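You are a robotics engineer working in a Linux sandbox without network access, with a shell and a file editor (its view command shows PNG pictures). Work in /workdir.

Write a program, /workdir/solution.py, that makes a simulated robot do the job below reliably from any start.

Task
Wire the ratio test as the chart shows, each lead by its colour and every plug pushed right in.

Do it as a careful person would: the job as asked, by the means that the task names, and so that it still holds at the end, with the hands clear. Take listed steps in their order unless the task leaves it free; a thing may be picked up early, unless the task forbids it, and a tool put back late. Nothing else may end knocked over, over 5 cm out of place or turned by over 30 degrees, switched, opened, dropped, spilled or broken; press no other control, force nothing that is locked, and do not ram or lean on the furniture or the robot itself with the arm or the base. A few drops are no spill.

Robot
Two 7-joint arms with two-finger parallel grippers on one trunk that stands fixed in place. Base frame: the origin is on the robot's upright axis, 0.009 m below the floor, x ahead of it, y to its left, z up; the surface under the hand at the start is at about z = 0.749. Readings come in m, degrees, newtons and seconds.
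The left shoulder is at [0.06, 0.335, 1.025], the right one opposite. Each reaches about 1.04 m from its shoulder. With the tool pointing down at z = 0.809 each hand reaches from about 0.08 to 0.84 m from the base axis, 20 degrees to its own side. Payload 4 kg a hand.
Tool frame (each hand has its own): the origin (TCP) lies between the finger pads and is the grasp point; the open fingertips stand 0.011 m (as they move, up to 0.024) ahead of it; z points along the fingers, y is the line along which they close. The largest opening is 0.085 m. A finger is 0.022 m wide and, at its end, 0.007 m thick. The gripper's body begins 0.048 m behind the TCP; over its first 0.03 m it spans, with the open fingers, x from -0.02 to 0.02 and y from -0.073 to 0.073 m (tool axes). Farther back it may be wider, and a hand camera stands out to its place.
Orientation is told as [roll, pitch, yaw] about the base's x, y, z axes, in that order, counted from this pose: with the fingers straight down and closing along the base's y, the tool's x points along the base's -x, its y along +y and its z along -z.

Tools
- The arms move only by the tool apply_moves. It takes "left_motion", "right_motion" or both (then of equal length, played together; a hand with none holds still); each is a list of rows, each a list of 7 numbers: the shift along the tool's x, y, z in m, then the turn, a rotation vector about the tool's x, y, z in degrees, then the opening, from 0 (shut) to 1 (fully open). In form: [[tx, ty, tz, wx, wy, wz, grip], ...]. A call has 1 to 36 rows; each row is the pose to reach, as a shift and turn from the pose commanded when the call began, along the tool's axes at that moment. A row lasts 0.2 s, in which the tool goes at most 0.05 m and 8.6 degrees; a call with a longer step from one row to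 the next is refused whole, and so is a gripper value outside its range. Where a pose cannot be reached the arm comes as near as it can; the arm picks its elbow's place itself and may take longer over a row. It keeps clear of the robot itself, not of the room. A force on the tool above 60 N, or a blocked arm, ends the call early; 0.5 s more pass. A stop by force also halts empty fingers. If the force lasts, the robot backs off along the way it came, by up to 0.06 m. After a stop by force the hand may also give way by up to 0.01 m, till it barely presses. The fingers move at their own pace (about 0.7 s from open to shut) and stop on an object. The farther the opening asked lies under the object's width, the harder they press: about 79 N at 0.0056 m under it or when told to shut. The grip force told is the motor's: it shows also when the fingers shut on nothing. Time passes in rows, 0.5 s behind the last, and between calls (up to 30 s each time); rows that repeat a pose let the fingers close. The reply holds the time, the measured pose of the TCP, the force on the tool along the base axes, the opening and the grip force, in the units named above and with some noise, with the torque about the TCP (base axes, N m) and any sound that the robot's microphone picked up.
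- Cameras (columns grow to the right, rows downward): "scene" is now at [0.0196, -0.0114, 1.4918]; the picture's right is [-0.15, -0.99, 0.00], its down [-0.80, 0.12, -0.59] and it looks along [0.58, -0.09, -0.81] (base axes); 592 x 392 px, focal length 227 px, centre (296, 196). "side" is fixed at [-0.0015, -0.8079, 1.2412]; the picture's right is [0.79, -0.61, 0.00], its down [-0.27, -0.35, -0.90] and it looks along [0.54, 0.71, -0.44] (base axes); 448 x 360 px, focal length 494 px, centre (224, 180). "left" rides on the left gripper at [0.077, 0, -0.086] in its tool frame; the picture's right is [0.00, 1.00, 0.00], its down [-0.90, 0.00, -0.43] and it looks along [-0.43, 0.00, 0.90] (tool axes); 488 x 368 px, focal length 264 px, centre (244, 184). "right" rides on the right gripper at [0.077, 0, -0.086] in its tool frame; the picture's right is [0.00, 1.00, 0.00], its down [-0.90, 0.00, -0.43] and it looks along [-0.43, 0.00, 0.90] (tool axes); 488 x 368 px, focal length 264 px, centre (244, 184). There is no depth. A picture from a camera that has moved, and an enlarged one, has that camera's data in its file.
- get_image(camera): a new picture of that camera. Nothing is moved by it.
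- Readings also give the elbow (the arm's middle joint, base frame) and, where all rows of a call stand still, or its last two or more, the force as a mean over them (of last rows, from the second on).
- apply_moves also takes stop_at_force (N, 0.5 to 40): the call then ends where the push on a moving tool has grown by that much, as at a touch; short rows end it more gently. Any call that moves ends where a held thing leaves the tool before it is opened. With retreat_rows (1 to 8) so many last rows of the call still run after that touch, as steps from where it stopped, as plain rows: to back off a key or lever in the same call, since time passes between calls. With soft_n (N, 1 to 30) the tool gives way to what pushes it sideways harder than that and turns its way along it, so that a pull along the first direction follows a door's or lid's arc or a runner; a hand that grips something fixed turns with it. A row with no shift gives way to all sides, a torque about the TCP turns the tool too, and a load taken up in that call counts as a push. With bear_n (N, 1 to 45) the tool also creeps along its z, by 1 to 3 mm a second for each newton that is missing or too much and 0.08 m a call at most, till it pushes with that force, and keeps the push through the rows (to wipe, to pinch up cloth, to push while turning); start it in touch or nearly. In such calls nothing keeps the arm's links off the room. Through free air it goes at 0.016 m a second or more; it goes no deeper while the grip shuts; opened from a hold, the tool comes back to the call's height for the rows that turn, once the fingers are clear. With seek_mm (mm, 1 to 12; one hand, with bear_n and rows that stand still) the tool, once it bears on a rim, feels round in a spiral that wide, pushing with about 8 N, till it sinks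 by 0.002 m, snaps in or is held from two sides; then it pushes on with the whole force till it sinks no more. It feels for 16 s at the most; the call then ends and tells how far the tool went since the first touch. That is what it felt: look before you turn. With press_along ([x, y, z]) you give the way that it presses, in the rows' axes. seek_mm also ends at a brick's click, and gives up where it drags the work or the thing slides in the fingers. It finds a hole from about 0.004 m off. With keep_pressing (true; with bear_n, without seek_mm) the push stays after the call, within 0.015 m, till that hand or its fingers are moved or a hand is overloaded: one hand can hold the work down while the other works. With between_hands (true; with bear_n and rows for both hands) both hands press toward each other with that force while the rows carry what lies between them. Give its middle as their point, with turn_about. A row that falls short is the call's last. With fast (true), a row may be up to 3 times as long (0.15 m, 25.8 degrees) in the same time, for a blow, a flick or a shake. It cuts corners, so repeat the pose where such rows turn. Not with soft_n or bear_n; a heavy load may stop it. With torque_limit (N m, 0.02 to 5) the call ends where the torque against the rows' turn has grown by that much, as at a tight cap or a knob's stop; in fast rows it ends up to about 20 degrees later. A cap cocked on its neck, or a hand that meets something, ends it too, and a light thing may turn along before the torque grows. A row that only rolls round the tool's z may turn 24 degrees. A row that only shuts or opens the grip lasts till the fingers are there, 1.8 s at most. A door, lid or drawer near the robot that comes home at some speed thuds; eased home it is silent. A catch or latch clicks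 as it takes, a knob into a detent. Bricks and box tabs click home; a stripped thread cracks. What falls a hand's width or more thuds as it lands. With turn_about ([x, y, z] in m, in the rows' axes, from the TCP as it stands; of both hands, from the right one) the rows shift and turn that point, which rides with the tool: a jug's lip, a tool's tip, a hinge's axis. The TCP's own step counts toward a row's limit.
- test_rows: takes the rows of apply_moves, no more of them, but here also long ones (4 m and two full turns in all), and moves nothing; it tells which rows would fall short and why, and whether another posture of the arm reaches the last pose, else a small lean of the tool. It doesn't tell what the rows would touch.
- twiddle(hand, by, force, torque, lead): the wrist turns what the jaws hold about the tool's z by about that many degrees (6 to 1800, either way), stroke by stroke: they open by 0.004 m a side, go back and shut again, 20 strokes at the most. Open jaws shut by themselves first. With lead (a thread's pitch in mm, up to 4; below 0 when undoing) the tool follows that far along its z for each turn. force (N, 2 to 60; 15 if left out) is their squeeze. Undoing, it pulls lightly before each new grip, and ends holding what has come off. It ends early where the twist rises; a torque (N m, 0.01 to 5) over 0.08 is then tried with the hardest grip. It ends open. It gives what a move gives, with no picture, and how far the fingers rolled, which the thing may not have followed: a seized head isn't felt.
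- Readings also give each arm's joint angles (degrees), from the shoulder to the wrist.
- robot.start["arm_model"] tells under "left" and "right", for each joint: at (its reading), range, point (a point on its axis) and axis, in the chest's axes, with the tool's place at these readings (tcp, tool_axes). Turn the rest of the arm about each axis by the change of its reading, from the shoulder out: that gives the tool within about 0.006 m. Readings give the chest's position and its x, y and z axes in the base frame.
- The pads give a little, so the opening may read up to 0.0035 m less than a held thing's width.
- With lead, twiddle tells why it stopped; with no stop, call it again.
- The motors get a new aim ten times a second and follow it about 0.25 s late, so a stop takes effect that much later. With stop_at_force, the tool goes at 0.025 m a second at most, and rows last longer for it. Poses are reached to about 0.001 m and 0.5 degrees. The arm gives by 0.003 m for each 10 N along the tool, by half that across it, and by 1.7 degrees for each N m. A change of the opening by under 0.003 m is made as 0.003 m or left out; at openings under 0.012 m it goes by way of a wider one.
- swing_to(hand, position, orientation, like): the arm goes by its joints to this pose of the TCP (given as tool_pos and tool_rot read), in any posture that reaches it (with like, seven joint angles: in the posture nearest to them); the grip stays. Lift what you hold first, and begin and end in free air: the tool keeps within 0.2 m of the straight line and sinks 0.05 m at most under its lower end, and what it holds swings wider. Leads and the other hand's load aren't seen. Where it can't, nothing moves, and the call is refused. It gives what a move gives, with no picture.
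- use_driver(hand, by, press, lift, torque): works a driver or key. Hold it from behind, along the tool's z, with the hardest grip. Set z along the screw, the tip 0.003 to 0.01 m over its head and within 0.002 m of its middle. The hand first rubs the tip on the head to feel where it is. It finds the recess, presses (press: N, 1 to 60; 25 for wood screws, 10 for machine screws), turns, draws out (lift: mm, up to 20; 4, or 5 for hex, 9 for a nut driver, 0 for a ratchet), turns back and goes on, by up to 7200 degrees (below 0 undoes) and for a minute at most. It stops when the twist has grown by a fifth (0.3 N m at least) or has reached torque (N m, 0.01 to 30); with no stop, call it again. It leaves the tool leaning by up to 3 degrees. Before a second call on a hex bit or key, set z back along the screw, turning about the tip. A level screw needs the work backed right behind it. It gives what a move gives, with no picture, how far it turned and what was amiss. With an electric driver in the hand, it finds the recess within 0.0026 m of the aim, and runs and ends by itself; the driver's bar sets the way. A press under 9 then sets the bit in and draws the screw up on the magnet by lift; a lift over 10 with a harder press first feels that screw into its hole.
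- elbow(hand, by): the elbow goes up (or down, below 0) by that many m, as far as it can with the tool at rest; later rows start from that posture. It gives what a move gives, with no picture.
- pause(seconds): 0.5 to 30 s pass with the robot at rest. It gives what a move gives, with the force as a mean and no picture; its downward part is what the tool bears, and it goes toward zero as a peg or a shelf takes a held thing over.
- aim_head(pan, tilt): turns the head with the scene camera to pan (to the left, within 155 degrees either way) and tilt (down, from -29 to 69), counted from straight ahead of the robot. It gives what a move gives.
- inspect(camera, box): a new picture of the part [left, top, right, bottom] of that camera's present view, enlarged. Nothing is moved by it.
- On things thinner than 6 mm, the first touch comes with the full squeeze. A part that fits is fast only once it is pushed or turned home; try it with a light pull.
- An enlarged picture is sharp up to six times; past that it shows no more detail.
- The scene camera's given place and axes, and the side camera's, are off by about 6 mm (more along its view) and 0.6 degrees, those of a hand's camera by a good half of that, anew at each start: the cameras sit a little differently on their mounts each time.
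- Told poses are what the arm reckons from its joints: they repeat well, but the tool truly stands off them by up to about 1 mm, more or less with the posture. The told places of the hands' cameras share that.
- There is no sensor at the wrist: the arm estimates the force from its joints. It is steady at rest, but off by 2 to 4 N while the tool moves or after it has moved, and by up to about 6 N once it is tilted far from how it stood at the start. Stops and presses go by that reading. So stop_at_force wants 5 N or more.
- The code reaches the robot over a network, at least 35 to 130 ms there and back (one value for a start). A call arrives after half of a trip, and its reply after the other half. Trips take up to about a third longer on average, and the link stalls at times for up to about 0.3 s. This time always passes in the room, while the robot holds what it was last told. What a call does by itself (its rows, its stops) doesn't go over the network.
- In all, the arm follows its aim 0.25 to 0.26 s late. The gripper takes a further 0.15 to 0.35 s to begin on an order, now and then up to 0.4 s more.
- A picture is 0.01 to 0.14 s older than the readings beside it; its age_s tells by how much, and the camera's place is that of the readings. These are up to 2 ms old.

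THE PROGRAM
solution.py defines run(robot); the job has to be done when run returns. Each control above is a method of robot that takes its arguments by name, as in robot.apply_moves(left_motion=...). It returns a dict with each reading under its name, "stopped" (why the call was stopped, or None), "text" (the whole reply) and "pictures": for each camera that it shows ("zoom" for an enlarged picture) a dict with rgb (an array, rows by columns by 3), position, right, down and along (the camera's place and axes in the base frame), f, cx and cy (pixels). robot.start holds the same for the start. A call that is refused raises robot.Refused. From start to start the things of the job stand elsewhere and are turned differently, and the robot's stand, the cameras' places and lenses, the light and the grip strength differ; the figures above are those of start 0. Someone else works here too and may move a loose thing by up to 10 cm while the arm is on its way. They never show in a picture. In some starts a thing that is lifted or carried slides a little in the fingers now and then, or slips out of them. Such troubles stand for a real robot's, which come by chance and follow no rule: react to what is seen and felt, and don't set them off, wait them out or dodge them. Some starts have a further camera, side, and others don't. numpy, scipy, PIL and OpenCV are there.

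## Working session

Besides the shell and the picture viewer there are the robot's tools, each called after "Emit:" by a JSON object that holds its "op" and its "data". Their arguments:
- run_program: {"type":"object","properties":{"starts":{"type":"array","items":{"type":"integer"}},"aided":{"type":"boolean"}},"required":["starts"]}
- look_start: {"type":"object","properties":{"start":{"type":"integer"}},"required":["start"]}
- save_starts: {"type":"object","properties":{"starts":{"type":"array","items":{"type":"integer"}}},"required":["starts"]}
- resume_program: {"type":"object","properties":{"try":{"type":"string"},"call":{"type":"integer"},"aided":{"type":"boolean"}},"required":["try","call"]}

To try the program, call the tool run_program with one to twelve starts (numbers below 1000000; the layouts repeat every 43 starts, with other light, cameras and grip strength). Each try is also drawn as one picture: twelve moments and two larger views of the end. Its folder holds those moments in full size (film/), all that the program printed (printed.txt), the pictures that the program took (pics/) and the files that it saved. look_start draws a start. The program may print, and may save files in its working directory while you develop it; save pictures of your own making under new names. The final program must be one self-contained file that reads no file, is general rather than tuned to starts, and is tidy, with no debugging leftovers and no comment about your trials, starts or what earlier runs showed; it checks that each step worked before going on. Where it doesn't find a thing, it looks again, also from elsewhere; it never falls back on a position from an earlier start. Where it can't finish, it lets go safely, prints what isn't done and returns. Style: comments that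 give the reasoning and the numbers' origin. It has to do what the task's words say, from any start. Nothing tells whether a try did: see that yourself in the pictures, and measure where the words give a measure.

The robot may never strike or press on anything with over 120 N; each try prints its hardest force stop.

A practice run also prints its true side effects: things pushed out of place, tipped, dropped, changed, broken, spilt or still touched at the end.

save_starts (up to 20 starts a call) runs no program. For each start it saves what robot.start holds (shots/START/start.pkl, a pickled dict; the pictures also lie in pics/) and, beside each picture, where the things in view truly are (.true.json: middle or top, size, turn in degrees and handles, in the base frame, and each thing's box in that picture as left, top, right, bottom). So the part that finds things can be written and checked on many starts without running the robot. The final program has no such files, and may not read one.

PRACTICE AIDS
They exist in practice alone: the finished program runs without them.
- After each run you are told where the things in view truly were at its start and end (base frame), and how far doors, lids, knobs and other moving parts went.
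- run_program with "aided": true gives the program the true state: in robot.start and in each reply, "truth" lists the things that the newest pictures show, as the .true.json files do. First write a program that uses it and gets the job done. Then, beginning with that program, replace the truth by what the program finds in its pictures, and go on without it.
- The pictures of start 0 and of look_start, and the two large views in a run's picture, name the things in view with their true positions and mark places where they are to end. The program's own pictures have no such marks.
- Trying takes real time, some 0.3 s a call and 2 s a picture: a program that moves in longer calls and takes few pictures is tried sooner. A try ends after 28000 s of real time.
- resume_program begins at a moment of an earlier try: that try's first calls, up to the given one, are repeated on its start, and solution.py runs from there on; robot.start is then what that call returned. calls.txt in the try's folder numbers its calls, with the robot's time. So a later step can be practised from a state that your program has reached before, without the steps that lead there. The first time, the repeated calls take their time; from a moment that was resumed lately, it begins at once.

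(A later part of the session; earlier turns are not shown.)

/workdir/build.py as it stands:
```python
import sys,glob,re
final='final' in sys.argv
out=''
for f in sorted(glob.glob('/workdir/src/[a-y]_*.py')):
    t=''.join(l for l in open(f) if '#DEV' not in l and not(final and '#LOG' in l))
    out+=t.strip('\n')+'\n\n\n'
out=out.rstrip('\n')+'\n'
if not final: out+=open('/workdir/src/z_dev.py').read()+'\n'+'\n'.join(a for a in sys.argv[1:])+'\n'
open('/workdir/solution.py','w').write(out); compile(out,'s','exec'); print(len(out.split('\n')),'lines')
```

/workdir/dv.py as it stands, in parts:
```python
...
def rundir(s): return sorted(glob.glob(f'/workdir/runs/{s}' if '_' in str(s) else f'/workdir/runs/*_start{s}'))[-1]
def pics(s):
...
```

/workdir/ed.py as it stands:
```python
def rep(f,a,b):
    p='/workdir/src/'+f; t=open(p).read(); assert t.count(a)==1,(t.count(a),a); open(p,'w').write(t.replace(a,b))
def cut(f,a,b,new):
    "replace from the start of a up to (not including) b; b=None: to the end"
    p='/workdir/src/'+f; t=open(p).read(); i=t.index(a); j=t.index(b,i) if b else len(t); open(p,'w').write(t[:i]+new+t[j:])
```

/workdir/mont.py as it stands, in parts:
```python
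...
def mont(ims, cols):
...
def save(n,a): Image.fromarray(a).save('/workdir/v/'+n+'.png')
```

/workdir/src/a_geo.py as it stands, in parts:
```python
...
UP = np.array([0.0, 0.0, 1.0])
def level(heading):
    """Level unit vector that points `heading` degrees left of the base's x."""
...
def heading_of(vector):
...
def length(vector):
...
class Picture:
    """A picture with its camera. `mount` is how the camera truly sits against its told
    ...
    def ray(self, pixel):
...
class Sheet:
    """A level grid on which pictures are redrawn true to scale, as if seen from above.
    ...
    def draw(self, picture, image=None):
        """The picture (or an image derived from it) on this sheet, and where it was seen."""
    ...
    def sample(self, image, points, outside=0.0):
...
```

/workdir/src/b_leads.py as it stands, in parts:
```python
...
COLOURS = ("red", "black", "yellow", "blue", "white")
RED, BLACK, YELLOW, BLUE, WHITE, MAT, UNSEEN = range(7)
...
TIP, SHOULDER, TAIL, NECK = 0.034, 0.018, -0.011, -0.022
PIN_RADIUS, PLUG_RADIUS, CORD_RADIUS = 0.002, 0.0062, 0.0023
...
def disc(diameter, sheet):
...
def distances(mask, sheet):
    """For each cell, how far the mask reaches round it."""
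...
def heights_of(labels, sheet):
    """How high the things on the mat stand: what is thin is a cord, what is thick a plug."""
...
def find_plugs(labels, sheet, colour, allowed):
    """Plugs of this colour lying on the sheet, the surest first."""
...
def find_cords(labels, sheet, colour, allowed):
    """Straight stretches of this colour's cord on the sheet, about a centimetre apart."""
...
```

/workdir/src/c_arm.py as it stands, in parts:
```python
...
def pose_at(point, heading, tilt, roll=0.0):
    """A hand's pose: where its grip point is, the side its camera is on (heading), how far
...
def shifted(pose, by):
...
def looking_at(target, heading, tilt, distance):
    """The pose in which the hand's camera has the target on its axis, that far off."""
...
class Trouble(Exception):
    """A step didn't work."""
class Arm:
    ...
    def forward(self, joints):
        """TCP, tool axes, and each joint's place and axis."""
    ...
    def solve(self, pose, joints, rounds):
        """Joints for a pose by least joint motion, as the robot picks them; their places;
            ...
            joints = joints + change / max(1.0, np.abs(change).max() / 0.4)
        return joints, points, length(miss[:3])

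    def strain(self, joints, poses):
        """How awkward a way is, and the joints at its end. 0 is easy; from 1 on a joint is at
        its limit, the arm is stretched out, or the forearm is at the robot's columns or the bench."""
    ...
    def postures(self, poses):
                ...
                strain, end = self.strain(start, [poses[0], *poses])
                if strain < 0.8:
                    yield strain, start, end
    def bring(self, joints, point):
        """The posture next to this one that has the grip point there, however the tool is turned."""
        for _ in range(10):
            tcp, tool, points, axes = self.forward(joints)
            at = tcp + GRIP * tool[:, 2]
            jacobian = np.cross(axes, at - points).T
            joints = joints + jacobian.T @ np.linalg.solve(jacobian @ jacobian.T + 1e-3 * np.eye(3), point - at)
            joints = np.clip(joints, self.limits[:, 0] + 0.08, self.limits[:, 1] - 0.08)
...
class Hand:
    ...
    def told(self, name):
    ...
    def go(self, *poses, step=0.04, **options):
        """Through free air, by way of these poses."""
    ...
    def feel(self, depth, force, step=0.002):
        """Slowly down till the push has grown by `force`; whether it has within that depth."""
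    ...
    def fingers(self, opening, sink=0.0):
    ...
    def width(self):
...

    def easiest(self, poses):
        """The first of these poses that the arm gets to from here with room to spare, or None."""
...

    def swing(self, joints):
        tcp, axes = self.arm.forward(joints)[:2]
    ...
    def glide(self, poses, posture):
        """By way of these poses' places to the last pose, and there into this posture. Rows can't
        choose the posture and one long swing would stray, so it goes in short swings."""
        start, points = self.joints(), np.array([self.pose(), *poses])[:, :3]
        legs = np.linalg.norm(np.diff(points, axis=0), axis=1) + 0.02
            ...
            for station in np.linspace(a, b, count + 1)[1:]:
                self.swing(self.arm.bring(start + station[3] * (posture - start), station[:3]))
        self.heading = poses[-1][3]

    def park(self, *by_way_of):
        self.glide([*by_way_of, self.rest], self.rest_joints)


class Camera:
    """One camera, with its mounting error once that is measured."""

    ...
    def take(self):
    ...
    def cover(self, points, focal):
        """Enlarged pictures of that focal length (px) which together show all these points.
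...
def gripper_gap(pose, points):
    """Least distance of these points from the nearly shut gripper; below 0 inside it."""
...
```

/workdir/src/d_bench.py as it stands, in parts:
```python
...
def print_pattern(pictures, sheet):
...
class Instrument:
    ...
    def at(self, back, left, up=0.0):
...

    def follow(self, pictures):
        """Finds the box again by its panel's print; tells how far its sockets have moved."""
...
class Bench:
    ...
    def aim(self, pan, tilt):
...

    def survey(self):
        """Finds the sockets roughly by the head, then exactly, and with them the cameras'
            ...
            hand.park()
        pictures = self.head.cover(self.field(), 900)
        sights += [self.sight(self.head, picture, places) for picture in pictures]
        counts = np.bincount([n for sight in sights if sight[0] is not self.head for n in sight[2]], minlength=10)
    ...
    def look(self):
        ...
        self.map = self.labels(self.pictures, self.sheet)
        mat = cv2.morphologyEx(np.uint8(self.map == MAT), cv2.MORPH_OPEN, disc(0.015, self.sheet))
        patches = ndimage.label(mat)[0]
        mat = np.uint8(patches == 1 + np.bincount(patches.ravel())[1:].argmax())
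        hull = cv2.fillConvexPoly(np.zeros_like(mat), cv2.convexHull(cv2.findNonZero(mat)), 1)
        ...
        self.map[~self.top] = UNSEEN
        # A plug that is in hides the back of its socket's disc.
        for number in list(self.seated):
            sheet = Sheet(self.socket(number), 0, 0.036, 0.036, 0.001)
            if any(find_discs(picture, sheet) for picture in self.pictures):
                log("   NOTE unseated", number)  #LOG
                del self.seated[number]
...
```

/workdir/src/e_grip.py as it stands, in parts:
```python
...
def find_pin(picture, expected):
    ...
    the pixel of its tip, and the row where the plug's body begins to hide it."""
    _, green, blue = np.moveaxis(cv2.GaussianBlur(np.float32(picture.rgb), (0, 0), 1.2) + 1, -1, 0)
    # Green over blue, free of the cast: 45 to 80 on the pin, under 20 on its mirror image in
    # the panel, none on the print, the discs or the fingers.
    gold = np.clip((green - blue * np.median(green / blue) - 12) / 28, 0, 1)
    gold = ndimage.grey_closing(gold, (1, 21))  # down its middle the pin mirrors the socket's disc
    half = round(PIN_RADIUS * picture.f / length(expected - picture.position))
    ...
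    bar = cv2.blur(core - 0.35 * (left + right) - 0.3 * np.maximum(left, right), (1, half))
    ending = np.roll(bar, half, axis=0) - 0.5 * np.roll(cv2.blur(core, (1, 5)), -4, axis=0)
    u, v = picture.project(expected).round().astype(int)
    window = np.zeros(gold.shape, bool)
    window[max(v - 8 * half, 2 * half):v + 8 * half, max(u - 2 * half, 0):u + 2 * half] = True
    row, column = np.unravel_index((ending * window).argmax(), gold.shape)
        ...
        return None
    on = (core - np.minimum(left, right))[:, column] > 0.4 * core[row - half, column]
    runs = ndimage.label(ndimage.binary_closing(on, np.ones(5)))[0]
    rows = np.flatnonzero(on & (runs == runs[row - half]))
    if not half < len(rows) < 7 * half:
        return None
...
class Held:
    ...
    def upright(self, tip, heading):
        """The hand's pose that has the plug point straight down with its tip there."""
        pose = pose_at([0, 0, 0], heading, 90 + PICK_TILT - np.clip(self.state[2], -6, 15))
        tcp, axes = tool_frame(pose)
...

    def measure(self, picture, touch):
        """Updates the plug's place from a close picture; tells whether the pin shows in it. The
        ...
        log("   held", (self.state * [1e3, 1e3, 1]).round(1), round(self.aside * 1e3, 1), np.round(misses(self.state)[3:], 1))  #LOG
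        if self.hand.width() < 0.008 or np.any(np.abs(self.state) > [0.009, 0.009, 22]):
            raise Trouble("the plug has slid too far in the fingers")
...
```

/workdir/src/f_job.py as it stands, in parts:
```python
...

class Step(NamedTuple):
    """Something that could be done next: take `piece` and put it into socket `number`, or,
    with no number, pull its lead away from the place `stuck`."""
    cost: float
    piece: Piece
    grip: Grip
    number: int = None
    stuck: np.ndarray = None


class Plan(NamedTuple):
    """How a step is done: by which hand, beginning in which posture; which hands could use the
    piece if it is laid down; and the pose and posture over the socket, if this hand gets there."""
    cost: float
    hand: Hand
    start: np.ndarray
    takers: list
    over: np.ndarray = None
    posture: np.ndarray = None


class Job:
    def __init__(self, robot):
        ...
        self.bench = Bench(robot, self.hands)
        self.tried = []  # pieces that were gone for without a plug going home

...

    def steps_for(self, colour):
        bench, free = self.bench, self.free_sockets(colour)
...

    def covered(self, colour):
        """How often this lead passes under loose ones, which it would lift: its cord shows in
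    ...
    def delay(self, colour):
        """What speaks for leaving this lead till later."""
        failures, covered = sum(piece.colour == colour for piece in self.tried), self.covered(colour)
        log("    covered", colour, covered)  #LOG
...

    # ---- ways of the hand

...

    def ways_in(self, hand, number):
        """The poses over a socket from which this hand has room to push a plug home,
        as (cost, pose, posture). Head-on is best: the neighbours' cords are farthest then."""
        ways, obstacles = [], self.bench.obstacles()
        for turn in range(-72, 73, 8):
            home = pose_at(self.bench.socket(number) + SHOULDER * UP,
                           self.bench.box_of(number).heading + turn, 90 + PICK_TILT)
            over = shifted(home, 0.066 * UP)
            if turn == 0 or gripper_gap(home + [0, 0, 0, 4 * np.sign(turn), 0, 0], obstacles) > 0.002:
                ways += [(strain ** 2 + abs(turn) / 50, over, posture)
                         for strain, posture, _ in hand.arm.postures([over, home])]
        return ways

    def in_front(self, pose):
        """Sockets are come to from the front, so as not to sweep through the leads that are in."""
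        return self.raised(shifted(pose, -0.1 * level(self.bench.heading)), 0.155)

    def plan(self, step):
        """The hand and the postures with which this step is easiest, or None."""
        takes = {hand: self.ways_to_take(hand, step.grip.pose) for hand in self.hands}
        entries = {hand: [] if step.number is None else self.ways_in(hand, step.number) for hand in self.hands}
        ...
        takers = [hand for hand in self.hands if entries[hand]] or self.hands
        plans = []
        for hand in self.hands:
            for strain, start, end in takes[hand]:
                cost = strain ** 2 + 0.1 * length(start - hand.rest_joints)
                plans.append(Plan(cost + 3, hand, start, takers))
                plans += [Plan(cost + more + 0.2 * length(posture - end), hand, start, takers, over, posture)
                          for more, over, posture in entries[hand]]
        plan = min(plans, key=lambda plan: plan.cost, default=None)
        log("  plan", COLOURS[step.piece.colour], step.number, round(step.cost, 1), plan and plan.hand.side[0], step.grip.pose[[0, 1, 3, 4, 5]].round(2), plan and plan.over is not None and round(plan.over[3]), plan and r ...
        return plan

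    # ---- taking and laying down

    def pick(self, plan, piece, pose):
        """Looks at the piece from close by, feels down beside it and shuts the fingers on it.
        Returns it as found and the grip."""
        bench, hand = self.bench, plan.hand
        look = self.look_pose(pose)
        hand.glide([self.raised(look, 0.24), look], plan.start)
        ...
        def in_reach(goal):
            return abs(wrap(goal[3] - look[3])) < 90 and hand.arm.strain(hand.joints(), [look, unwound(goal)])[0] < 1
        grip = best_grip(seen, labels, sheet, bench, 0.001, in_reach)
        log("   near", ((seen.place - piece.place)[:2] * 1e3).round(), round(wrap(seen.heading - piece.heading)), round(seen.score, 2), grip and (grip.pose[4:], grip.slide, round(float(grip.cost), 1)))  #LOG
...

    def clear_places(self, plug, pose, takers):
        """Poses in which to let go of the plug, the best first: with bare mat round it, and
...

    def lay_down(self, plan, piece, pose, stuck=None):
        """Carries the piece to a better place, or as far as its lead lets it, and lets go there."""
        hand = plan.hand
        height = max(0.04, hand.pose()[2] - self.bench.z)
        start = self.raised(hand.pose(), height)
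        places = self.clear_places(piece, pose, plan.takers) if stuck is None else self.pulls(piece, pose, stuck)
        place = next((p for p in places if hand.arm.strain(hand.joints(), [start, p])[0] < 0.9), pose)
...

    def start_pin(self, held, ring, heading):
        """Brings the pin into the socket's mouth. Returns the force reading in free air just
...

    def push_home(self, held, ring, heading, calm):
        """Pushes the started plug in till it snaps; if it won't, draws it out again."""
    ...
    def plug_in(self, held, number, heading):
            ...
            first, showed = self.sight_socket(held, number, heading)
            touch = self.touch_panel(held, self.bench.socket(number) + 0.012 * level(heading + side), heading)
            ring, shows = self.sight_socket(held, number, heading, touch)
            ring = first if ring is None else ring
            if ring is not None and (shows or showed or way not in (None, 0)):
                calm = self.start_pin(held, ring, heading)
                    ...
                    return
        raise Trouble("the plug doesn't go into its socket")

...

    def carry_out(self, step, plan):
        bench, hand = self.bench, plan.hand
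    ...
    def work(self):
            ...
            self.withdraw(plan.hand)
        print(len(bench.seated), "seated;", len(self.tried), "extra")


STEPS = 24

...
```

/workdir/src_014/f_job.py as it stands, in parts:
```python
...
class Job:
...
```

View /workdir/v/a.png

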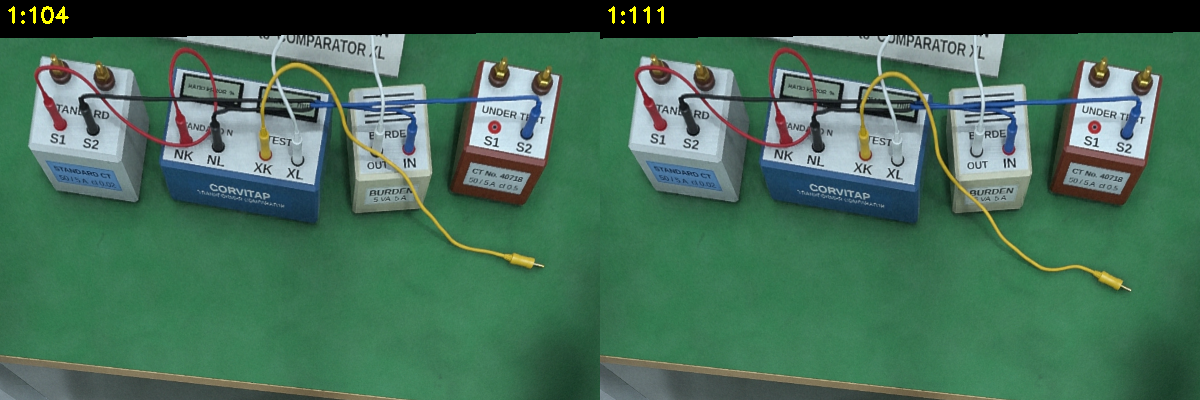

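```bash
cd /workdir && cat > t8.py <<'E'
from t5 import *
builtins.log=lambda *a:None
ims=[]
for s in sys.argv[1:]:
    b=bench_of(s); P=pics(s); L=open(rundir(s)+'/log.txt').read(); e=int(re.search(r'\|(\d+)\]    follow \(0',L)[1]); a=int(re.search(r'\|(\d+)\]  scale',L)[1])
    ps=[Picture(P[j],b.mounts['scene']) for j in range(a+1,e+1)]; sh=b.floor_sheet(0.001); m=b.labels(ps,sh); im=np.zeros((*sh.shape,3),np.uint8)
    for p in ps: d,seen=sh.draw(p); im[seen]=d[seen]
    big=[]
    for c in range(5):
        o=cv2.morphologyEx(np.uint8(m==c),cv2.MORPH_OPEN,np.ones((2,2))); l=ndimage.label(o)[0]; n=np.bincount(l.ravel()); big.append((n[l]>150)&(n[l]<6000)&(l>0))
    near=sum(ndimage.binary_dilation(x,iterations=3).astype(int) for x in big)>1; near[385:]=0; near[:,:200]=0; near[:,-200:]=0
    l,n=ndimage.label(ndimage.binary_dilation(near,iterations=4))
    for r,c in ndimage.center_of_mass(near,l,range(1,n+1)):
        r,c=int(r),int(c); sl=np.s_[r-14:r+14,c-30:c+30]
        if r>60: ims.append(cv2.resize(np.vstack([im[sl],PAL[m[sl]]]),None,fx=2.5,fy=2.5,interpolation=cv2.INTER_NEAREST))
save('a',mont(ims,11))
E
python3 t8.py 016_start1 016_start3 016_start7 016_start8 016_start10 015_start5 015_start2
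```

```text
(no output)
```

View /workdir/v/a.png

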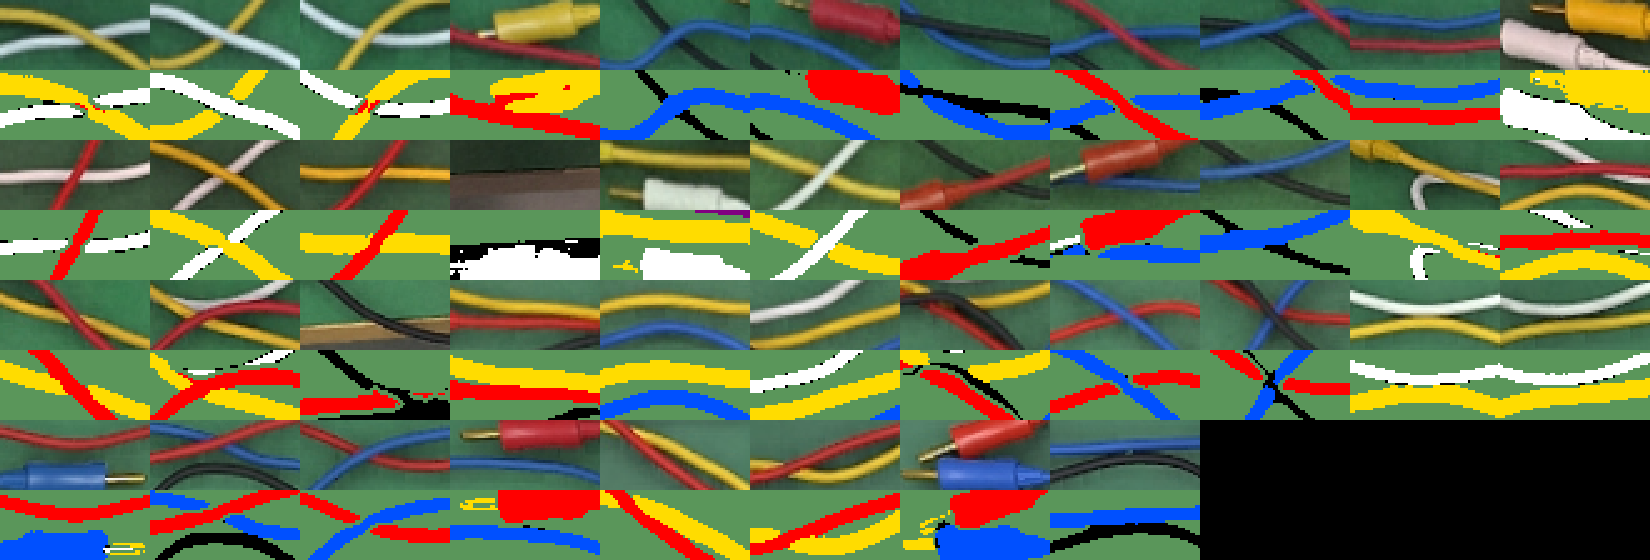

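```bash
cd /workdir && python3 - <<'E'
from ed import *
# --- arm
rep('c_arm.py','''        for _ in range(10):
            tcp, tool, points, axes = self.forward(joints)''','''        low, high = np.minimum(self.limits[:, 0] + 0.3, joints), np.maximum(self.limits[:, 1] - 0.3, joints)
        for _ in range(20):
            tcp, tool, points, axes = self.forward(joints)''')
cut('c_arm.py','            joints = joints + jacobian.T @ np.linalg.solve(jacobian @ jacobian.T + 1e-3','        return joints\n\n\nclass Hand','''            for _ in range(2):  # the second time without the joints that would pass their bounds
                change = jacobian.T @ np.linalg.solve(jacobian @ jacobian.T + 2e-3 * np.eye(3), point - at)
                change /= max(1.0, np.abs(change).max() / 0.2)
                jacobian = jacobian * ((joints + change > low) & (joints + change < high))
            joints = np.clip(joints + change, low, high)
''')
rep('c_arm.py','if strain < 0.8:','if strain < 0.7:')
rep('c_arm.py','''        start, points = self.joints(), np.array([self.pose(), *poses])[:, :3]''','''        start, width, points = self.joints(), self.width(), np.array([self.pose(), *poses])[:, :3]''')
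rep('c_arm.py','''                self.swing(self.arm.bring(start + station[3] * (posture - start), station[:3]))
''','''                try:
                    self.swing(self.arm.bring(start + station[3] * (posture - start), station[:3]))
                except self.robot.Refused as refusal:
                    log("   NOTE refused")  #LOG
                    if station[3] > 0.999:
                        raise Trouble(str(refusal)) from refusal
                if self.width() < width - 0.003:
                    raise Trouble("the plug slid out of the pads")
''')
# --- bench
cut('d_bench.py','    def survey','        pictures = self.head.cover(self.field(), 900)\n        sights +=','''    def sight_by_hand(self, hand, target, turn, tilt, places):
        """The sockets as this hand's camera sees them from 24 cm off the target; nothing
        where the arm has no easy posture for that."""
        for less in (0, 15, 30):
            pose = looking_at(target, self.heading + turn, tilt - less, 0.24)
            postures = [start for _, start, _ in hand.arm.postures([pose])]
            if postures:
                hand.glide([shifted((hand.pose() + pose) / 2, 0.04 * UP), pose],
                           min(postures, key=lambda posture: length(posture - hand.joints())))
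                hand.go(hand.pose())  # lets the arm settle: the picture is older than its reading
                return [self.sight(hand.camera, hand.camera.take(), places)]
        return []

    def survey(self):
        """Finds the sockets roughly by the head, then exactly, and with them the cameras'
        mounts, from views of both hands at different turns and tilts."""
        # The sheet's height is a first guess only: a bench with low boxes on it.
        places, _ = self.sockets_from_head(Sheet([0.62, 0, 0.81], 0, 0.5, 1.15, 0.001))
        self.middle = places.mean(axis=0)
        self.heading = heading_of(places[:4].mean(axis=0) - places[6:].mean(axis=0)) - 90
        self.aim(heading_of(self.middle) / 2 + self.heading / 2, 55)
        sights = []
        for hand, out in zip(self.hands, (1, -1)):
            row = places[::out]  # from this hand's end
            for first, last, turn, tilt in ((0, 3, 50, 25), (0, 3, 0, 45), (5, 9, -15, 60), (2, 6, -55, 30), (0, 2, -50, 40)):
                sights += self.sight_by_hand(hand, row[first:last].mean(axis=0), turn * out, tilt, places)
            hand.park(shifted(hand.pose(), 0.06 * UP))
''')
cut('c_arm.py','    def easiest','    def swing(self','')
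cut('d_bench.py','        mat = cv2.morphologyEx(np.uint8(self.map == MAT)','        patches = nd','''        mat = cv2.morphologyEx(np.uint8(self.map == MAT), cv2.MORPH_OPEN, disc(0.015, self.sheet))
        mat = cv2.morphologyEx(mat, cv2.MORPH_CLOSE, disc(0.021, self.sheet))  # across the leads
''')
cut('d_bench.py','        # A plug that is in hides','                log("   NOTE unseated"','''        for number in list(self.seated):
            if self.box_of(number).shows_empty(number, self.pictures):
''')
rep('d_bench.py','''    def follow(self, pictures):''','''    def shows_empty(self, number, pictures):
        """Whether the socket looks as it did before any plug was in. The likeness is over 0.95
        then, and under 0.8 with a plug of any colour in it."""
        sheet = self.panel(self.origin, self.heading, 0)
        row, column = sheet.cells(self.at(0.004, self.offsets[number])).round().astype(int)
        window = np.s_[row - 13:row + 14, column - 13:column + 14]
        return np.corrcoef(print_pattern(pictures, sheet)[window].ravel(), self.pattern[window].ravel())[0, 1] > 0.9

    def follow(self, pictures):''')
# --- job
cut('f_job.py','class Step','class Plan','''class Step(NamedTuple):
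    """Something that could be done next: take `piece` and put it into socket `number`, with
    `hoist` after lifting its whole lead free; or, with no number, pull its lead away from the
    place `stuck`."""
    cost: float
    piece: Piece
    grip: Grip
    number: int = None
    hoist: bool = False
    stuck: np.ndarray = None


''')
cut('f_job.py','    def steps_for','    def covered','''    def doubt(self, piece):
        """What speaks against going for this piece: that it hardly looks like one (plugs score
        over 0.6, other things less), or that it was gone for in vain."""
        near = 0.015 if piece.is_plug else 0.035
        again = sum(other.colour == piece.colour and length(other.place - piece.place) < near for other in self.tried)
        return 50 * short(0.6, piece.score) + 5 * again

    def grip_for(self, piece):
        return best_grip(piece, self.bench.map, self.bench.sheet, self.bench, 0.005, self.in_reach)

    def lies_on_top(self, plugs):
        """Whether the cord shows unbroken from one plug to the other."""
        parts = ndimage.label(self.bench.map == plugs[0].colour, np.ones((3, 3)))[0]
        cells = [self.bench.sheet.cells(plug.place).round().astype(int) for plug in plugs]
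        one, other = (set(parts[row - 4:row + 5, column - 4:column + 5].ravel()) for row, column in cells)
        return bool(one & other - {0})

    def steps_for(self, colour):
        """What could be done next for this lead."""
        bench, free = self.bench, self.free_sockets(colour)
        plugs = find_plugs(bench.map, bench.sheet, colour, bench.top)
        log(COLOURS[colour], [(p.place[:2].round(3).tolist(), round(p.heading), round(p.score, 2)) for p in plugs[:3]])  #LOG
        plugs = sorted(sorted(plugs, key=self.doubt)[:len(free)], key=lambda plug: -plug.place @ level(bench.heading + 90))
        grips = [self.grip_for(plug) for plug in plugs]
        sound = [grip is not None and self.doubt(plug) < 9 for plug, grip in zip(plugs, grips)]
        steps = []
        for (k, plug), (j, number) in itertools.product(enumerate(plugs), enumerate(free)):
            if grips[k] is None:
                continue
            # A lead that is twisted round another one would end up linked with it, and a dragged
            # plug lands under others. So unless the lead lies on top and its other plug can stay
            # where it is, the first plug is lifted till all of the lead hangs free.
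            hoist = len(free) == 2 and not (
                len(plugs) == 2 and sound[1 - k] and self.lies_on_top(plugs)
                and length((bench.socket(number) - plugs[1 - k].place)[:2])
                < max(TETHER, length(plugs[0].place - plugs[1].place) - 0.11))
            steps.append(Step(grips[k].cost + self.doubt(plug) + 7 * hoist + (j != k), plug, grips[k], number, hoist))
        if not any(sound):
            steps += self.pulls_for(colour, plugs)
        delay = self.delay(colour)
        return [step._replace(cost=step.cost + delay) for step in steps]

    def pulls_for(self, colour, plugs):
        """Where no plug of a lead can be seen or taken, one is pulled out by the cord."""
        bench, anchors = self.bench, self.anchors(colour)
        cords = find_cords(bench.map, bench.sheet, colour, bench.top)
        cords = [cord for cord in cords if all(length(cord.place - anchor) > 0.11 for anchor in anchors)]
        if not cords:
            return []
        start = (anchors or [np.mean([cord.place for cord in cords], axis=0)])[0]
        ends = [plug for plug in plugs if plug.score > 0.5] or cords
        stuck = max(ends, key=lambda end: length(end.place - start)).place
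        grips = [(cord, self.grip_for(cord)) for cord in cords]
        return [Step(5 + grip.cost + self.doubt(cord) + 20 * abs(length(cord.place - stuck) - 0.05), cord, grip, stuck=stuck)
                for cord, grip in grips if grip is not None]

''')
cut('f_job.py','        failures, covered =','    # ---- ways of','''        failures = sum(piece.colour == colour for piece in self.tried)
        if self.anchors(colour):  # a half-wired lead lies in every other one's way
            return 2 * failures + (14 if self.covered(colour) else -22)
        # A lead that spans free sockets may sag onto them.
        first, last = sorted(WIRING[colour])
        spanned = sum(number not in self.bench.seated for number in range(first + 1, last))
        return 0.7 * failures + 1.0 * spanned

''')
cut('f_job.py','    def ways_in','    def in_front','''    def ways_in(self, hand, number):
        """The poses over a socket from which this hand has room to push a plug home,
        as (cost, pose, posture). Head-on is best: the neighbours' cords are farthest then."""
        if (hand, number) not in self.entries:
            ways, obstacles = [], self.bench.obstacles()
            for turn in range(-72, 73, 8):
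                home = pose_at(self.bench.socket(number) + SHOULDER * UP,
                               self.bench.box_of(number).heading + turn, 90 + PICK_TILT)
                over = shifted(home, 0.066 * UP)
                if turn == 0 or gripper_gap(home + [0, 0, 0, 4 * np.sign(turn), 0, 0], obstacles) > 0.002:
                    ways += [(strain ** 2 + abs(turn) / 50, over, posture)
                             for strain, posture, _ in hand.arm.postures([over, home])]
            self.entries[hand, number] = ways
        return self.entries[hand, number]

    def takers(self, number):
        """The hands that could put a plug into this socket."""
        return [hand for hand in self.hands if number is not None and self.ways_in(hand, number)] or self.hands

''')
cut('f_job.py','        takes = {hand','        plan = min(plans','''        plans = []
        for hand in self.hands:
            for strain, start, end in self.ways_to_take(hand, step.grip.pose):
                cost = step.cost + strain ** 2 + 0.1 * length(start - hand.rest_joints)
                plans.append(Plan(cost + 3, step, hand, start))
                if step.number is not None:
                    plans += [Plan(cost + more + 0.2 * length(posture - end), step, hand, start, over, posture)
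                              for more, over, posture in self.ways_in(hand, step.number)]
        return plans

    def next_plan(self):
        """The best thing to do next, or None. A plan adds 3 to its step's cost at the most."""
        self.entries, plans = {}, []
        steps = [step for colour in WIRING if self.free_sockets(colour) for step in self.steps_for(colour)]
        for step in sorted(steps, key=lambda step: step.cost)[:6]:
            plans += self.plans_for(step)
''')
rep('f_job.py','''    def plan(self, step):
        """The hand and the postures with which this step is easiest, or None."""''','''    def plans_for(self, step):''')
cut('f_job.py','        log("  plan"','        return plan\n','''        if plan: step = plan.step; log("  plan", COLOURS[step.piece.colour], step.number, "H" * step.hoist + plan.hand.side[0], round(step.cost, 1), step.grip.pose[[0, 1]].round(2), step.grip.pose[3:].round(), plan.over is not None and round(plan.over[3]))  #LOG
''')
cut('f_job.py','class Plan','class Job','''class Plan(NamedTuple):
    """How a step is done: by which hand, beginning in which posture, and with which pose and
    posture over the socket. A hand that doesn't get there lays the plug down for the other."""
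    cost: float
    step: Step
    hand: Hand
    start: np.ndarray
    over: np.ndarray = None
    posture: np.ndarray = None


''')
rep('f_job.py','''        self.tried = []  #''','''        self.entries = {}  # (hand, socket number): ways in, as worked out since the last look
        self.tried = []  #''')
rep('f_job.py','''    def pick(self, plan, piece, pose):''','''    def pick(self, plan):''')
rep('f_job.py','''        bench, hand = self.bench, plan.hand
        look =''','''        bench, hand, piece, pose = self.bench, plan.hand, plan.step.piece, plan.step.grip.pose
        look =''')
rep('f_job.py','[look, unwound(goal)])[0] < 1\n','[look, unwound(goal)])[0] < 1.1\n')
cut('f_job.py','    def clear_places','    def lay_down','''    def room(self, own):
        """For each cell of the bench's map, how far the bare mat reaches round it, the cells `own` aside."""
        return distances(heights_of(np.where(own, MAT, self.bench.map), self.bench.sheet) == 0, self.bench.sheet)

    def awkward(self, places, number):
        """How far these places lie outside the easy reach of the hands that serve this socket:
        with the fingers down, that is 0.34 to 0.58 m from the shoulder."""
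        spans = [np.linalg.norm((places - hand.arm.points[0])[:, :2], axis=1) for hand in self.takers(number)]
        return np.min([short(span, 0.58) + short(0.34, span) for span in spans], axis=0)

    def clear_places(self, plug, pose, number):
        """Poses in which to let go of the plug, the best first: with bare mat round it, and
        where a hand can take it again the right way for this socket."""
        bench, sheet, obstacles = self.bench, self.bench.sheet, self.bench.obstacles()
        room = self.room((bench.map == plug.colour) & (np.linalg.norm(sheet.points() - plug.place, axis=-1) < 0.1))
        places = Sheet(plug.place, 0, 0.4, 0.7, 0.015).points().reshape(-1, 3)
        shifts = places - plug.place
        moves = np.linalg.norm(shifts, axis=1)
        base = (moves + 2 * short(0.02, moves) + self.cramped(places) + 30 * self.overstretch(plug, places, TETHER)
                + 8 * self.awkward(places, number) + 12 * short(0.026, sheet.sample(room, places))
                + short(0, shifts @ level(plug.heading)))  # a cord that is pushed springs back
        options = []
        for turn in range(-90, 91, 30):
            pin = level(plug.heading + turn)
            camera = np.linalg.norm((places[:, None] - 0.1 * pin - obstacles)[..., :2], axis=-1).min(axis=1)
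            costs = (base + 6 * short(0.012, sheet.sample(room, places + TIP * pin))
                     + 6 * short(0.065, camera) + abs(turn) / 800)
            options += [(costs[k], k, turn) for k in np.argsort(costs)[:10]]
        for _, k, turn in sorted(options):
            if self.in_reach(pose_at(places[k], plug.heading + turn + 180, PICK_TILT), self.takers(number)):
                yield pose + [*shifts[k], turn, 0, 0]

    def hoist(self, plan, pose):
        """The way that lifts a lead till it hangs free (the longest one hangs 0.43 m from the
        hand), and lets it down on top of the others, with its free plug to one side of the socket."""
        bench, number, colour = self.bench, plan.step.number, plan.step.piece.colour
        other = sum(WIRING[colour]) - number
        places = np.array([bench.socket(number) - front * level(bench.heading) + left * level(bench.heading + 90)
                           for front in (0.12, 0.15, 0.18, 0.21) for left in (-0.22, -0.17, 0.17, 0.22)])
        span = np.linalg.norm((places - plan.hand.arm.points[0])[:, :2], axis=1)
        costs = (self.cramped(places) + 4 * self.awkward(places, other) + 20 * short(span, 0.78)
                 + 6 * short(0.04, bench.sheet.sample(self.room(bench.map == colour), places)))
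        landing = pose_at(places[costs.argmin()], 0, 0)
        middle = pose_at(bench.middle - 0.15 * level(bench.heading), 0, 0)
        log("   NOTE hoist", landing[:2].round(2))  #LOG
        return [self.raised((pose + 2 * middle) / 3, 0.52), self.raised(1.15 * landing - 0.15 * self.in_front(plan.over), 0.44)]

''')
rep('f_job.py','''    def lay_down(self, plan, piece, pose, stuck=None):''','''    def lay_down(self, plan, piece, pose):''')
rep('f_job.py','''        hand = plan.hand
        height =''','''        hand, stuck = plan.hand, plan.step.stuck
        height =''')
rep('f_job.py','self.clear_places(piece, pose, plan.takers)','self.clear_places(piece, pose, plan.step.number)')
rep('f_job.py','''(shows or showed or way not in (None, 0))''','''(shows or showed)''')
cut('f_job.py','    def carry_out','        print(len(bench.seated)','''    def carry_out(self, plan):
        bench, hand, step = self.bench, plan.hand, plan.step
        self.tried.append(step.piece)
        piece, grip = self.pick(plan)
        depth = bite(grip.pose, piece, bench.z)
        # A wider grip than the plug's has caught something else as well.
        if plan.over is None or depth < FIRM or abs(grip.pose[4] - PICK_TILT) > 5 or hand.width() > 0.0138:
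            self.lay_down(plan, piece, grip.pose)
            return
        lifted, high, front = self.raised(grip.pose, 0.05), self.raised(grip.pose, 0.11), self.in_front(plan.over)
        hand.go(lifted, step=0.02)
        posture = hand.joints()
        try:
            hand.glide([high, *(self.hoist(plan, high) if step.hoist else []), front, plan.over], plan.posture)
            self.plug_in(Held(hand, bench.scale, -grip.slide, 0.0085 - depth), step.number, plan.over[3])
        except Trouble as trouble:
            log("   NOTE", trouble)  #LOG
            if hand.opening == 0 and hand.width() > 0.001:
                at_socket = length((hand.pose() - plan.over)[:2]) < 0.09
                hand.glide([self.raised(hand.pose(), 0.16), front] * at_socket + [high, lifted], posture)
                self.lay_down(plan, piece, grip.pose)
            return
        bench.seated[step.number] = piece.colour
        self.tried = [other for other in self.tried if other.colour != piece.colour]

    def work(self):
        bench = self.bench
        for hand in self.hands:
            hand.park()
        bench.survey()
        for _ in range(STEPS):
            bench.look()
            plan = self.next_plan()
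            if plan is None:
                break
            try:
                self.carry_out(plan)
            except (Trouble, self.robot.Refused) as trouble:
                log("TROUBLE", trouble)  #LOG
            self.withdraw(plan.hand)
''')
rep('f_job.py','''print(len(bench.seated), "seated;", len(self.tried), "extra")''','''print(len(bench.seated), "seated in", _)''')
rep('f_job.py','STEPS = 24','STEPS = 28')
E
cat > t10.py <<'E'
from t5 import *
import e_grip
builtins.log=lambda *a:None
ims=[]; 
for s in sys.argv[1:]:
    P=pics(s); L=open(rundir(s)+'/log.txt').read(); old={int(m[0]):np.array(m[1].split(),float) for m in re.findall(r'\|(\d+)\]    pin (.*)',L)}; D=[]
    for i,p in enumerate(P):
        if p and p['camera']!='scene' and p['f']>1000:
            pic=Picture(p,np.zeros(6)); r=find_pin(pic,pic.position+0.152*pic.ray(old[i][1:3] if i in old else [245,160]))
            d=None if r is None or i not in old else np.array([r[0][0],r[0][1]-.5,r[1]+.5])-old[i][3:]
            if d is None or abs(d).max()>3:
                im=p['rgb'].copy()
                if r: [cv2.drawMarker(im,(round(r[0][0]),round(v)),(0,255,255),0,15,3) for v in (r[0][1],r[1])]
                ims.append(cv2.resize(im[20:260,174:314],(70,120),interpolation=cv2.INTER_AREA))
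            else: D.append(d)
    print(s,len(D),np.mean(D,0).round(1),np.std(D,0).round(1))
save('a',mont(ims,20))
E
python3 - <<'E'
from ed import *
cut('e_grip.py','    # Green over blue, free','    gold = ndimage.grey','''    # Green over blue, free of cast and shade: about 0.3 on the pin, under 0.1 on its mirror image
    # in the panel, none on the print, the discs or the fingers.
    blue *= np.median(green / blue)
    gold = np.clip(((green - blue) / (green + blue + 40) - 0.05) / 0.13, 0, 1)
''')
rep('e_grip.py','max(u - 2 * half, 0):u + 2 * half','max(u - half, 0):u + half')
E
python3 t10.py 016_start{1,3,7,8,10} 015_start{2,4,5}
```

```text
016_start1 29 [-0.8  0.6 -0.2] [0.6 0.5 0.9]
016_start3 18 [-0.9  1.1 -1.1] [0.6 0.4 1. ]
016_start7 13 [-0.3  0.2 -0.4] [0.2 0.4 0.5]
016_start8 18 [-0.2  0.4 -0.4] [0.8 0.6 1. ]
016_start10 28 [-0.2  0.  -0.4] [0.2 0.3 0.7]
015_start2 16 [-0.2 -0.2 -0.5] [0.3 0.5 0.9]
015_start4 22 [-0.7  0.6 -0.3] [0.5 0.6 0.7]
015_start5 17 [-0.5  0.6 -0.2] [0.7 0.7 0.9]
```

View /workdir/v/a.png

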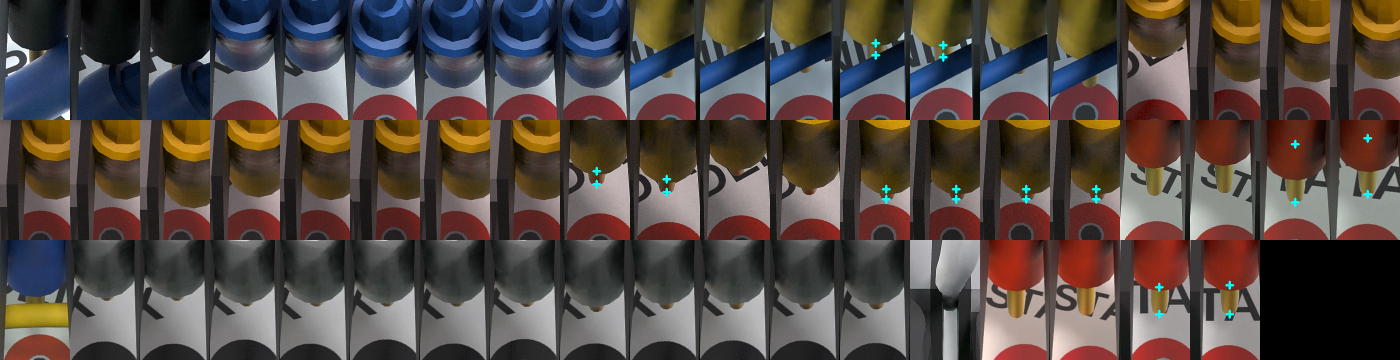

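```bash
cd /workdir && python3 - <<'E'
import re
t=open('sm.py').read().replace('x[:260]','x[:420]'); open('sm.py','w').write(t)
E
python3 sm.py 1:0:10 10:0:13 3:17:20 | grep -e "-pin" | cut -c1-420; n=$(grep -n "NOTE -pin" runs/016_start1/log.txt | head -1 | cut -d: -f1); awk -v n=$n 'NR>n-14 && NR<n' runs/016_start1/log.txt | grep "swing\|touch" | sed -E 's/ +/ /g' | cut -c1-150
```

```text
3 183|44 black 1 9.0 l [0.54 0.3 246.67 -15 0] -37 1.1 n[0 -0] 0 0.77 t0.1/124 h[0,2,-2] -ring @-0.8 h[-1,0,7] sunk 0.5 sweep 0 h[-1,0,7] -ring-pin @-0.6 h[-1,0,8] -ring-pin sweep 180 h[-2,1,-2] @0.5 h[-2,1,-1] sunk 5.3 home 16.6!
6 292|65 blue 7 6.9 l [0.5 0.15 325.67 0 0] -32 1.2 n[-6 -3] -16 0.83 t-0.2/12 h[3,3,0] -pin @-3.5 h[0,3,3] -pin sweep 0 h[0,3,3] -pin @0.1 h[0,3,3] -pin sweep 180 h[0,3,3] -pin @-0.0 h[0,3,3] -pin sunk 3.4 home 23.3? home 22.4!
17 700|135 yellow 8 -5.8 l [0.38 -0.27 345.33 0 0] -45 1.6 n[-0 -1] 4 0.84 t-0.8/121 h[-4,5,0] @2.4 h[-1,4,8] sunk 1.0 sweep 0 h[-1,4,8] -pin @-0.2 h[-1,4,8] -pin sweep 180 h[-1,4,8] -pin @-0.1 h[-1,4,8] -pin sunk 3.8 home 16.6!
[302|66] touch -0.2 0.012
[304|66] swing l [ 0.5 0.14 0.84 314.91 -4.01 4.19] [27 35 0 93 6 54 14] off 0.0 F [-0.9 -1.8 -0.8] 0.012 463.9
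[305|66] swing l [ 0.49 0.04 0.86 316.81 15.92 2.5 ] [ 35 29 1 105 -2 30 11] off 0.0 F [-1.8 0.7 -1.7] 0.0116 465.9
[306|66] swing l [ 0.48 -0.07 0.88 318.19 35.6 -0.57] [ 45 29 2 115 -9 1 7] off 5.0 F [-1.5 0.8 -3. ] 0.0116 468.1
[307|66] swing l [ 0.48 -0.17 0.89 318.35 55.09 -2.69] [ 56 37 2 118 -17 -30 4] off 1.0 F [-2.1 0.1 -2.6] 0.0116 470.5
[308|66] swing l [ 0.58 -0.18 0.89 328.1 74.8 -0.03] [ 59 54 8 111 -24 -58 1] off 0.0 F [-2.3 -0.4 -4.1] 0.0116 472.7
```

```bash
cd /workdir && python3 - <<'E'
from ed import *
rep('e_grip.py','    _, green, blue = np.moveaxis(cv2.GaussianBlur','    red, green, blue = np.moveaxis(cv2.GaussianBlur')
rep('e_grip.py','''- 0.05) / 0.13, 0, 1)
''','''- 0.05) / 0.13, 0, 1)
    gold *= np.clip((green / red - 0.35) / 0.15, 0, 1)  # not a red plug
''')
rep('e_grip.py','''    on = (core - np.minimum(left, right))[:, column] > 0.4 * core[row - half, column]
    runs = ndimage.label(ndimage.binary_closing(on, np.ones(5)))[0]
    rows = np.flatnonzero(on & (runs == runs[row - half]))
    if not half < len(rows) < 7 * half:''','''    on = (core - np.minimum(left, right))[:, column] > 0.4 * core[row - half // 2, column]
    runs = ndimage.label(ndimage.binary_closing(on, np.ones(5)))[0]
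    rows = np.flatnonzero(on & (runs == runs[row - half // 2]))
    if not half / 2 < len(rows) < 7 * half:''')
rep('e_grip.py','np.roll(bar, half, axis=0)','np.roll(bar, half // 2, axis=0)')
rep('e_grip.py','np.clip(self.state[2], -6, 15)','np.clip(self.state[2], -6, 18)')
rep('e_grip.py','[0.009, 0.009, 22]','[0.009, 0.011, 28]')
rep('e_grip.py','''    def measure(self, picture, touch):''','''    def assume_tipped(self):
        """The body hides the pin of a plug that was picked with its tail held up by the cord.
        That takes a turn of about 16 degrees, and its tip lay on the mat then."""
        if self.state[2] == 0:
            self.state += [0, PLUG_RADIUS - PIN_RADIUS - TIP * np.sin(np.radians(16)), 16]

    def measure(self, picture, touch):''')
cut('f_job.py','    def start_pin','    def push_home','''    def start_pin(self, held, ring, heading, tries):
        """Brings the pin into the socket's mouth. Returns the force reading in free air just over
        it, or None if the pin stood on something instead. The mouth takes a pin that is 1.5 mm
        off, and between the pads the tip can only be off along the fingers."""
        hand = held.hand
        for offset in (0, 0.0025, -0.0025, 0.005, -0.005)[:tries]:
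            over = ring + 0.003 * UP + offset * level(heading)
            for _ in range(4):
                if length(held.tip() - over) > 0.002 or length((held.tip() - over)[:2]) > 0.0004:
                    hand.go(held.upright(over, heading), step=0.005)
            calm = hand.told("ft_force")
            hand.feel(0.016, 7, step=0.0015)
            log("   sunk", round((ring[2] - held.tip()[2]) * 1e3, 1))  #LOG
            if ring[2] - held.tip()[2] > 0.0025:
                return calm
            hand.go(shifted(hand.pose(), 0.004 * UP))
        return None

''')
cut('f_job.py','            touch = self.touch_panel(held','        raise Trouble("the plug doesn\'t go into','''            if first is not None and not showed:
                held.assume_tipped()
            touch = self.touch_panel(held, self.bench.socket(number) + 0.012 * level(heading + side), heading)
            ring, shows = self.sight_socket(held, number, heading, touch)
            ring = first if ring is None else ring
            if ring is not None:
                calm = self.start_pin(held, ring, heading, 3 if shows else 5)
                if calm is not None and self.push_home(held, ring, heading, calm):
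                    return
''')
E
python3 t10.py 016_start{1,3,7,8,10} 015_start{2,4,5} && python3 build.py
```

```text
016_start1 30 [-0.7  0.7 -0.4] [0.7 0.7 1. ]
016_start3 18 [-0.9  1.3 -1. ] [0.6 0.4 0.9]
016_start7 17 [-0.2  0.2 -1.1] [0.2 0.4 1.1]
016_start8 18 [-0.2  0.6 -0.5] [0.8 0.5 1. ]
016_start10 28 [-0.2  0.2 -0.3] [0.2 0.4 0.6]
015_start2 20 [-0.1  0.  -0.3] [0.3 0.5 0.9]
015_start4 22 [-0.7  0.9 -0.4] [0.5 0.5 0.8]
015_start5 17 [-0.5  0.8 -0.2] [0.7 0.6 0.9]
1541 lines
```

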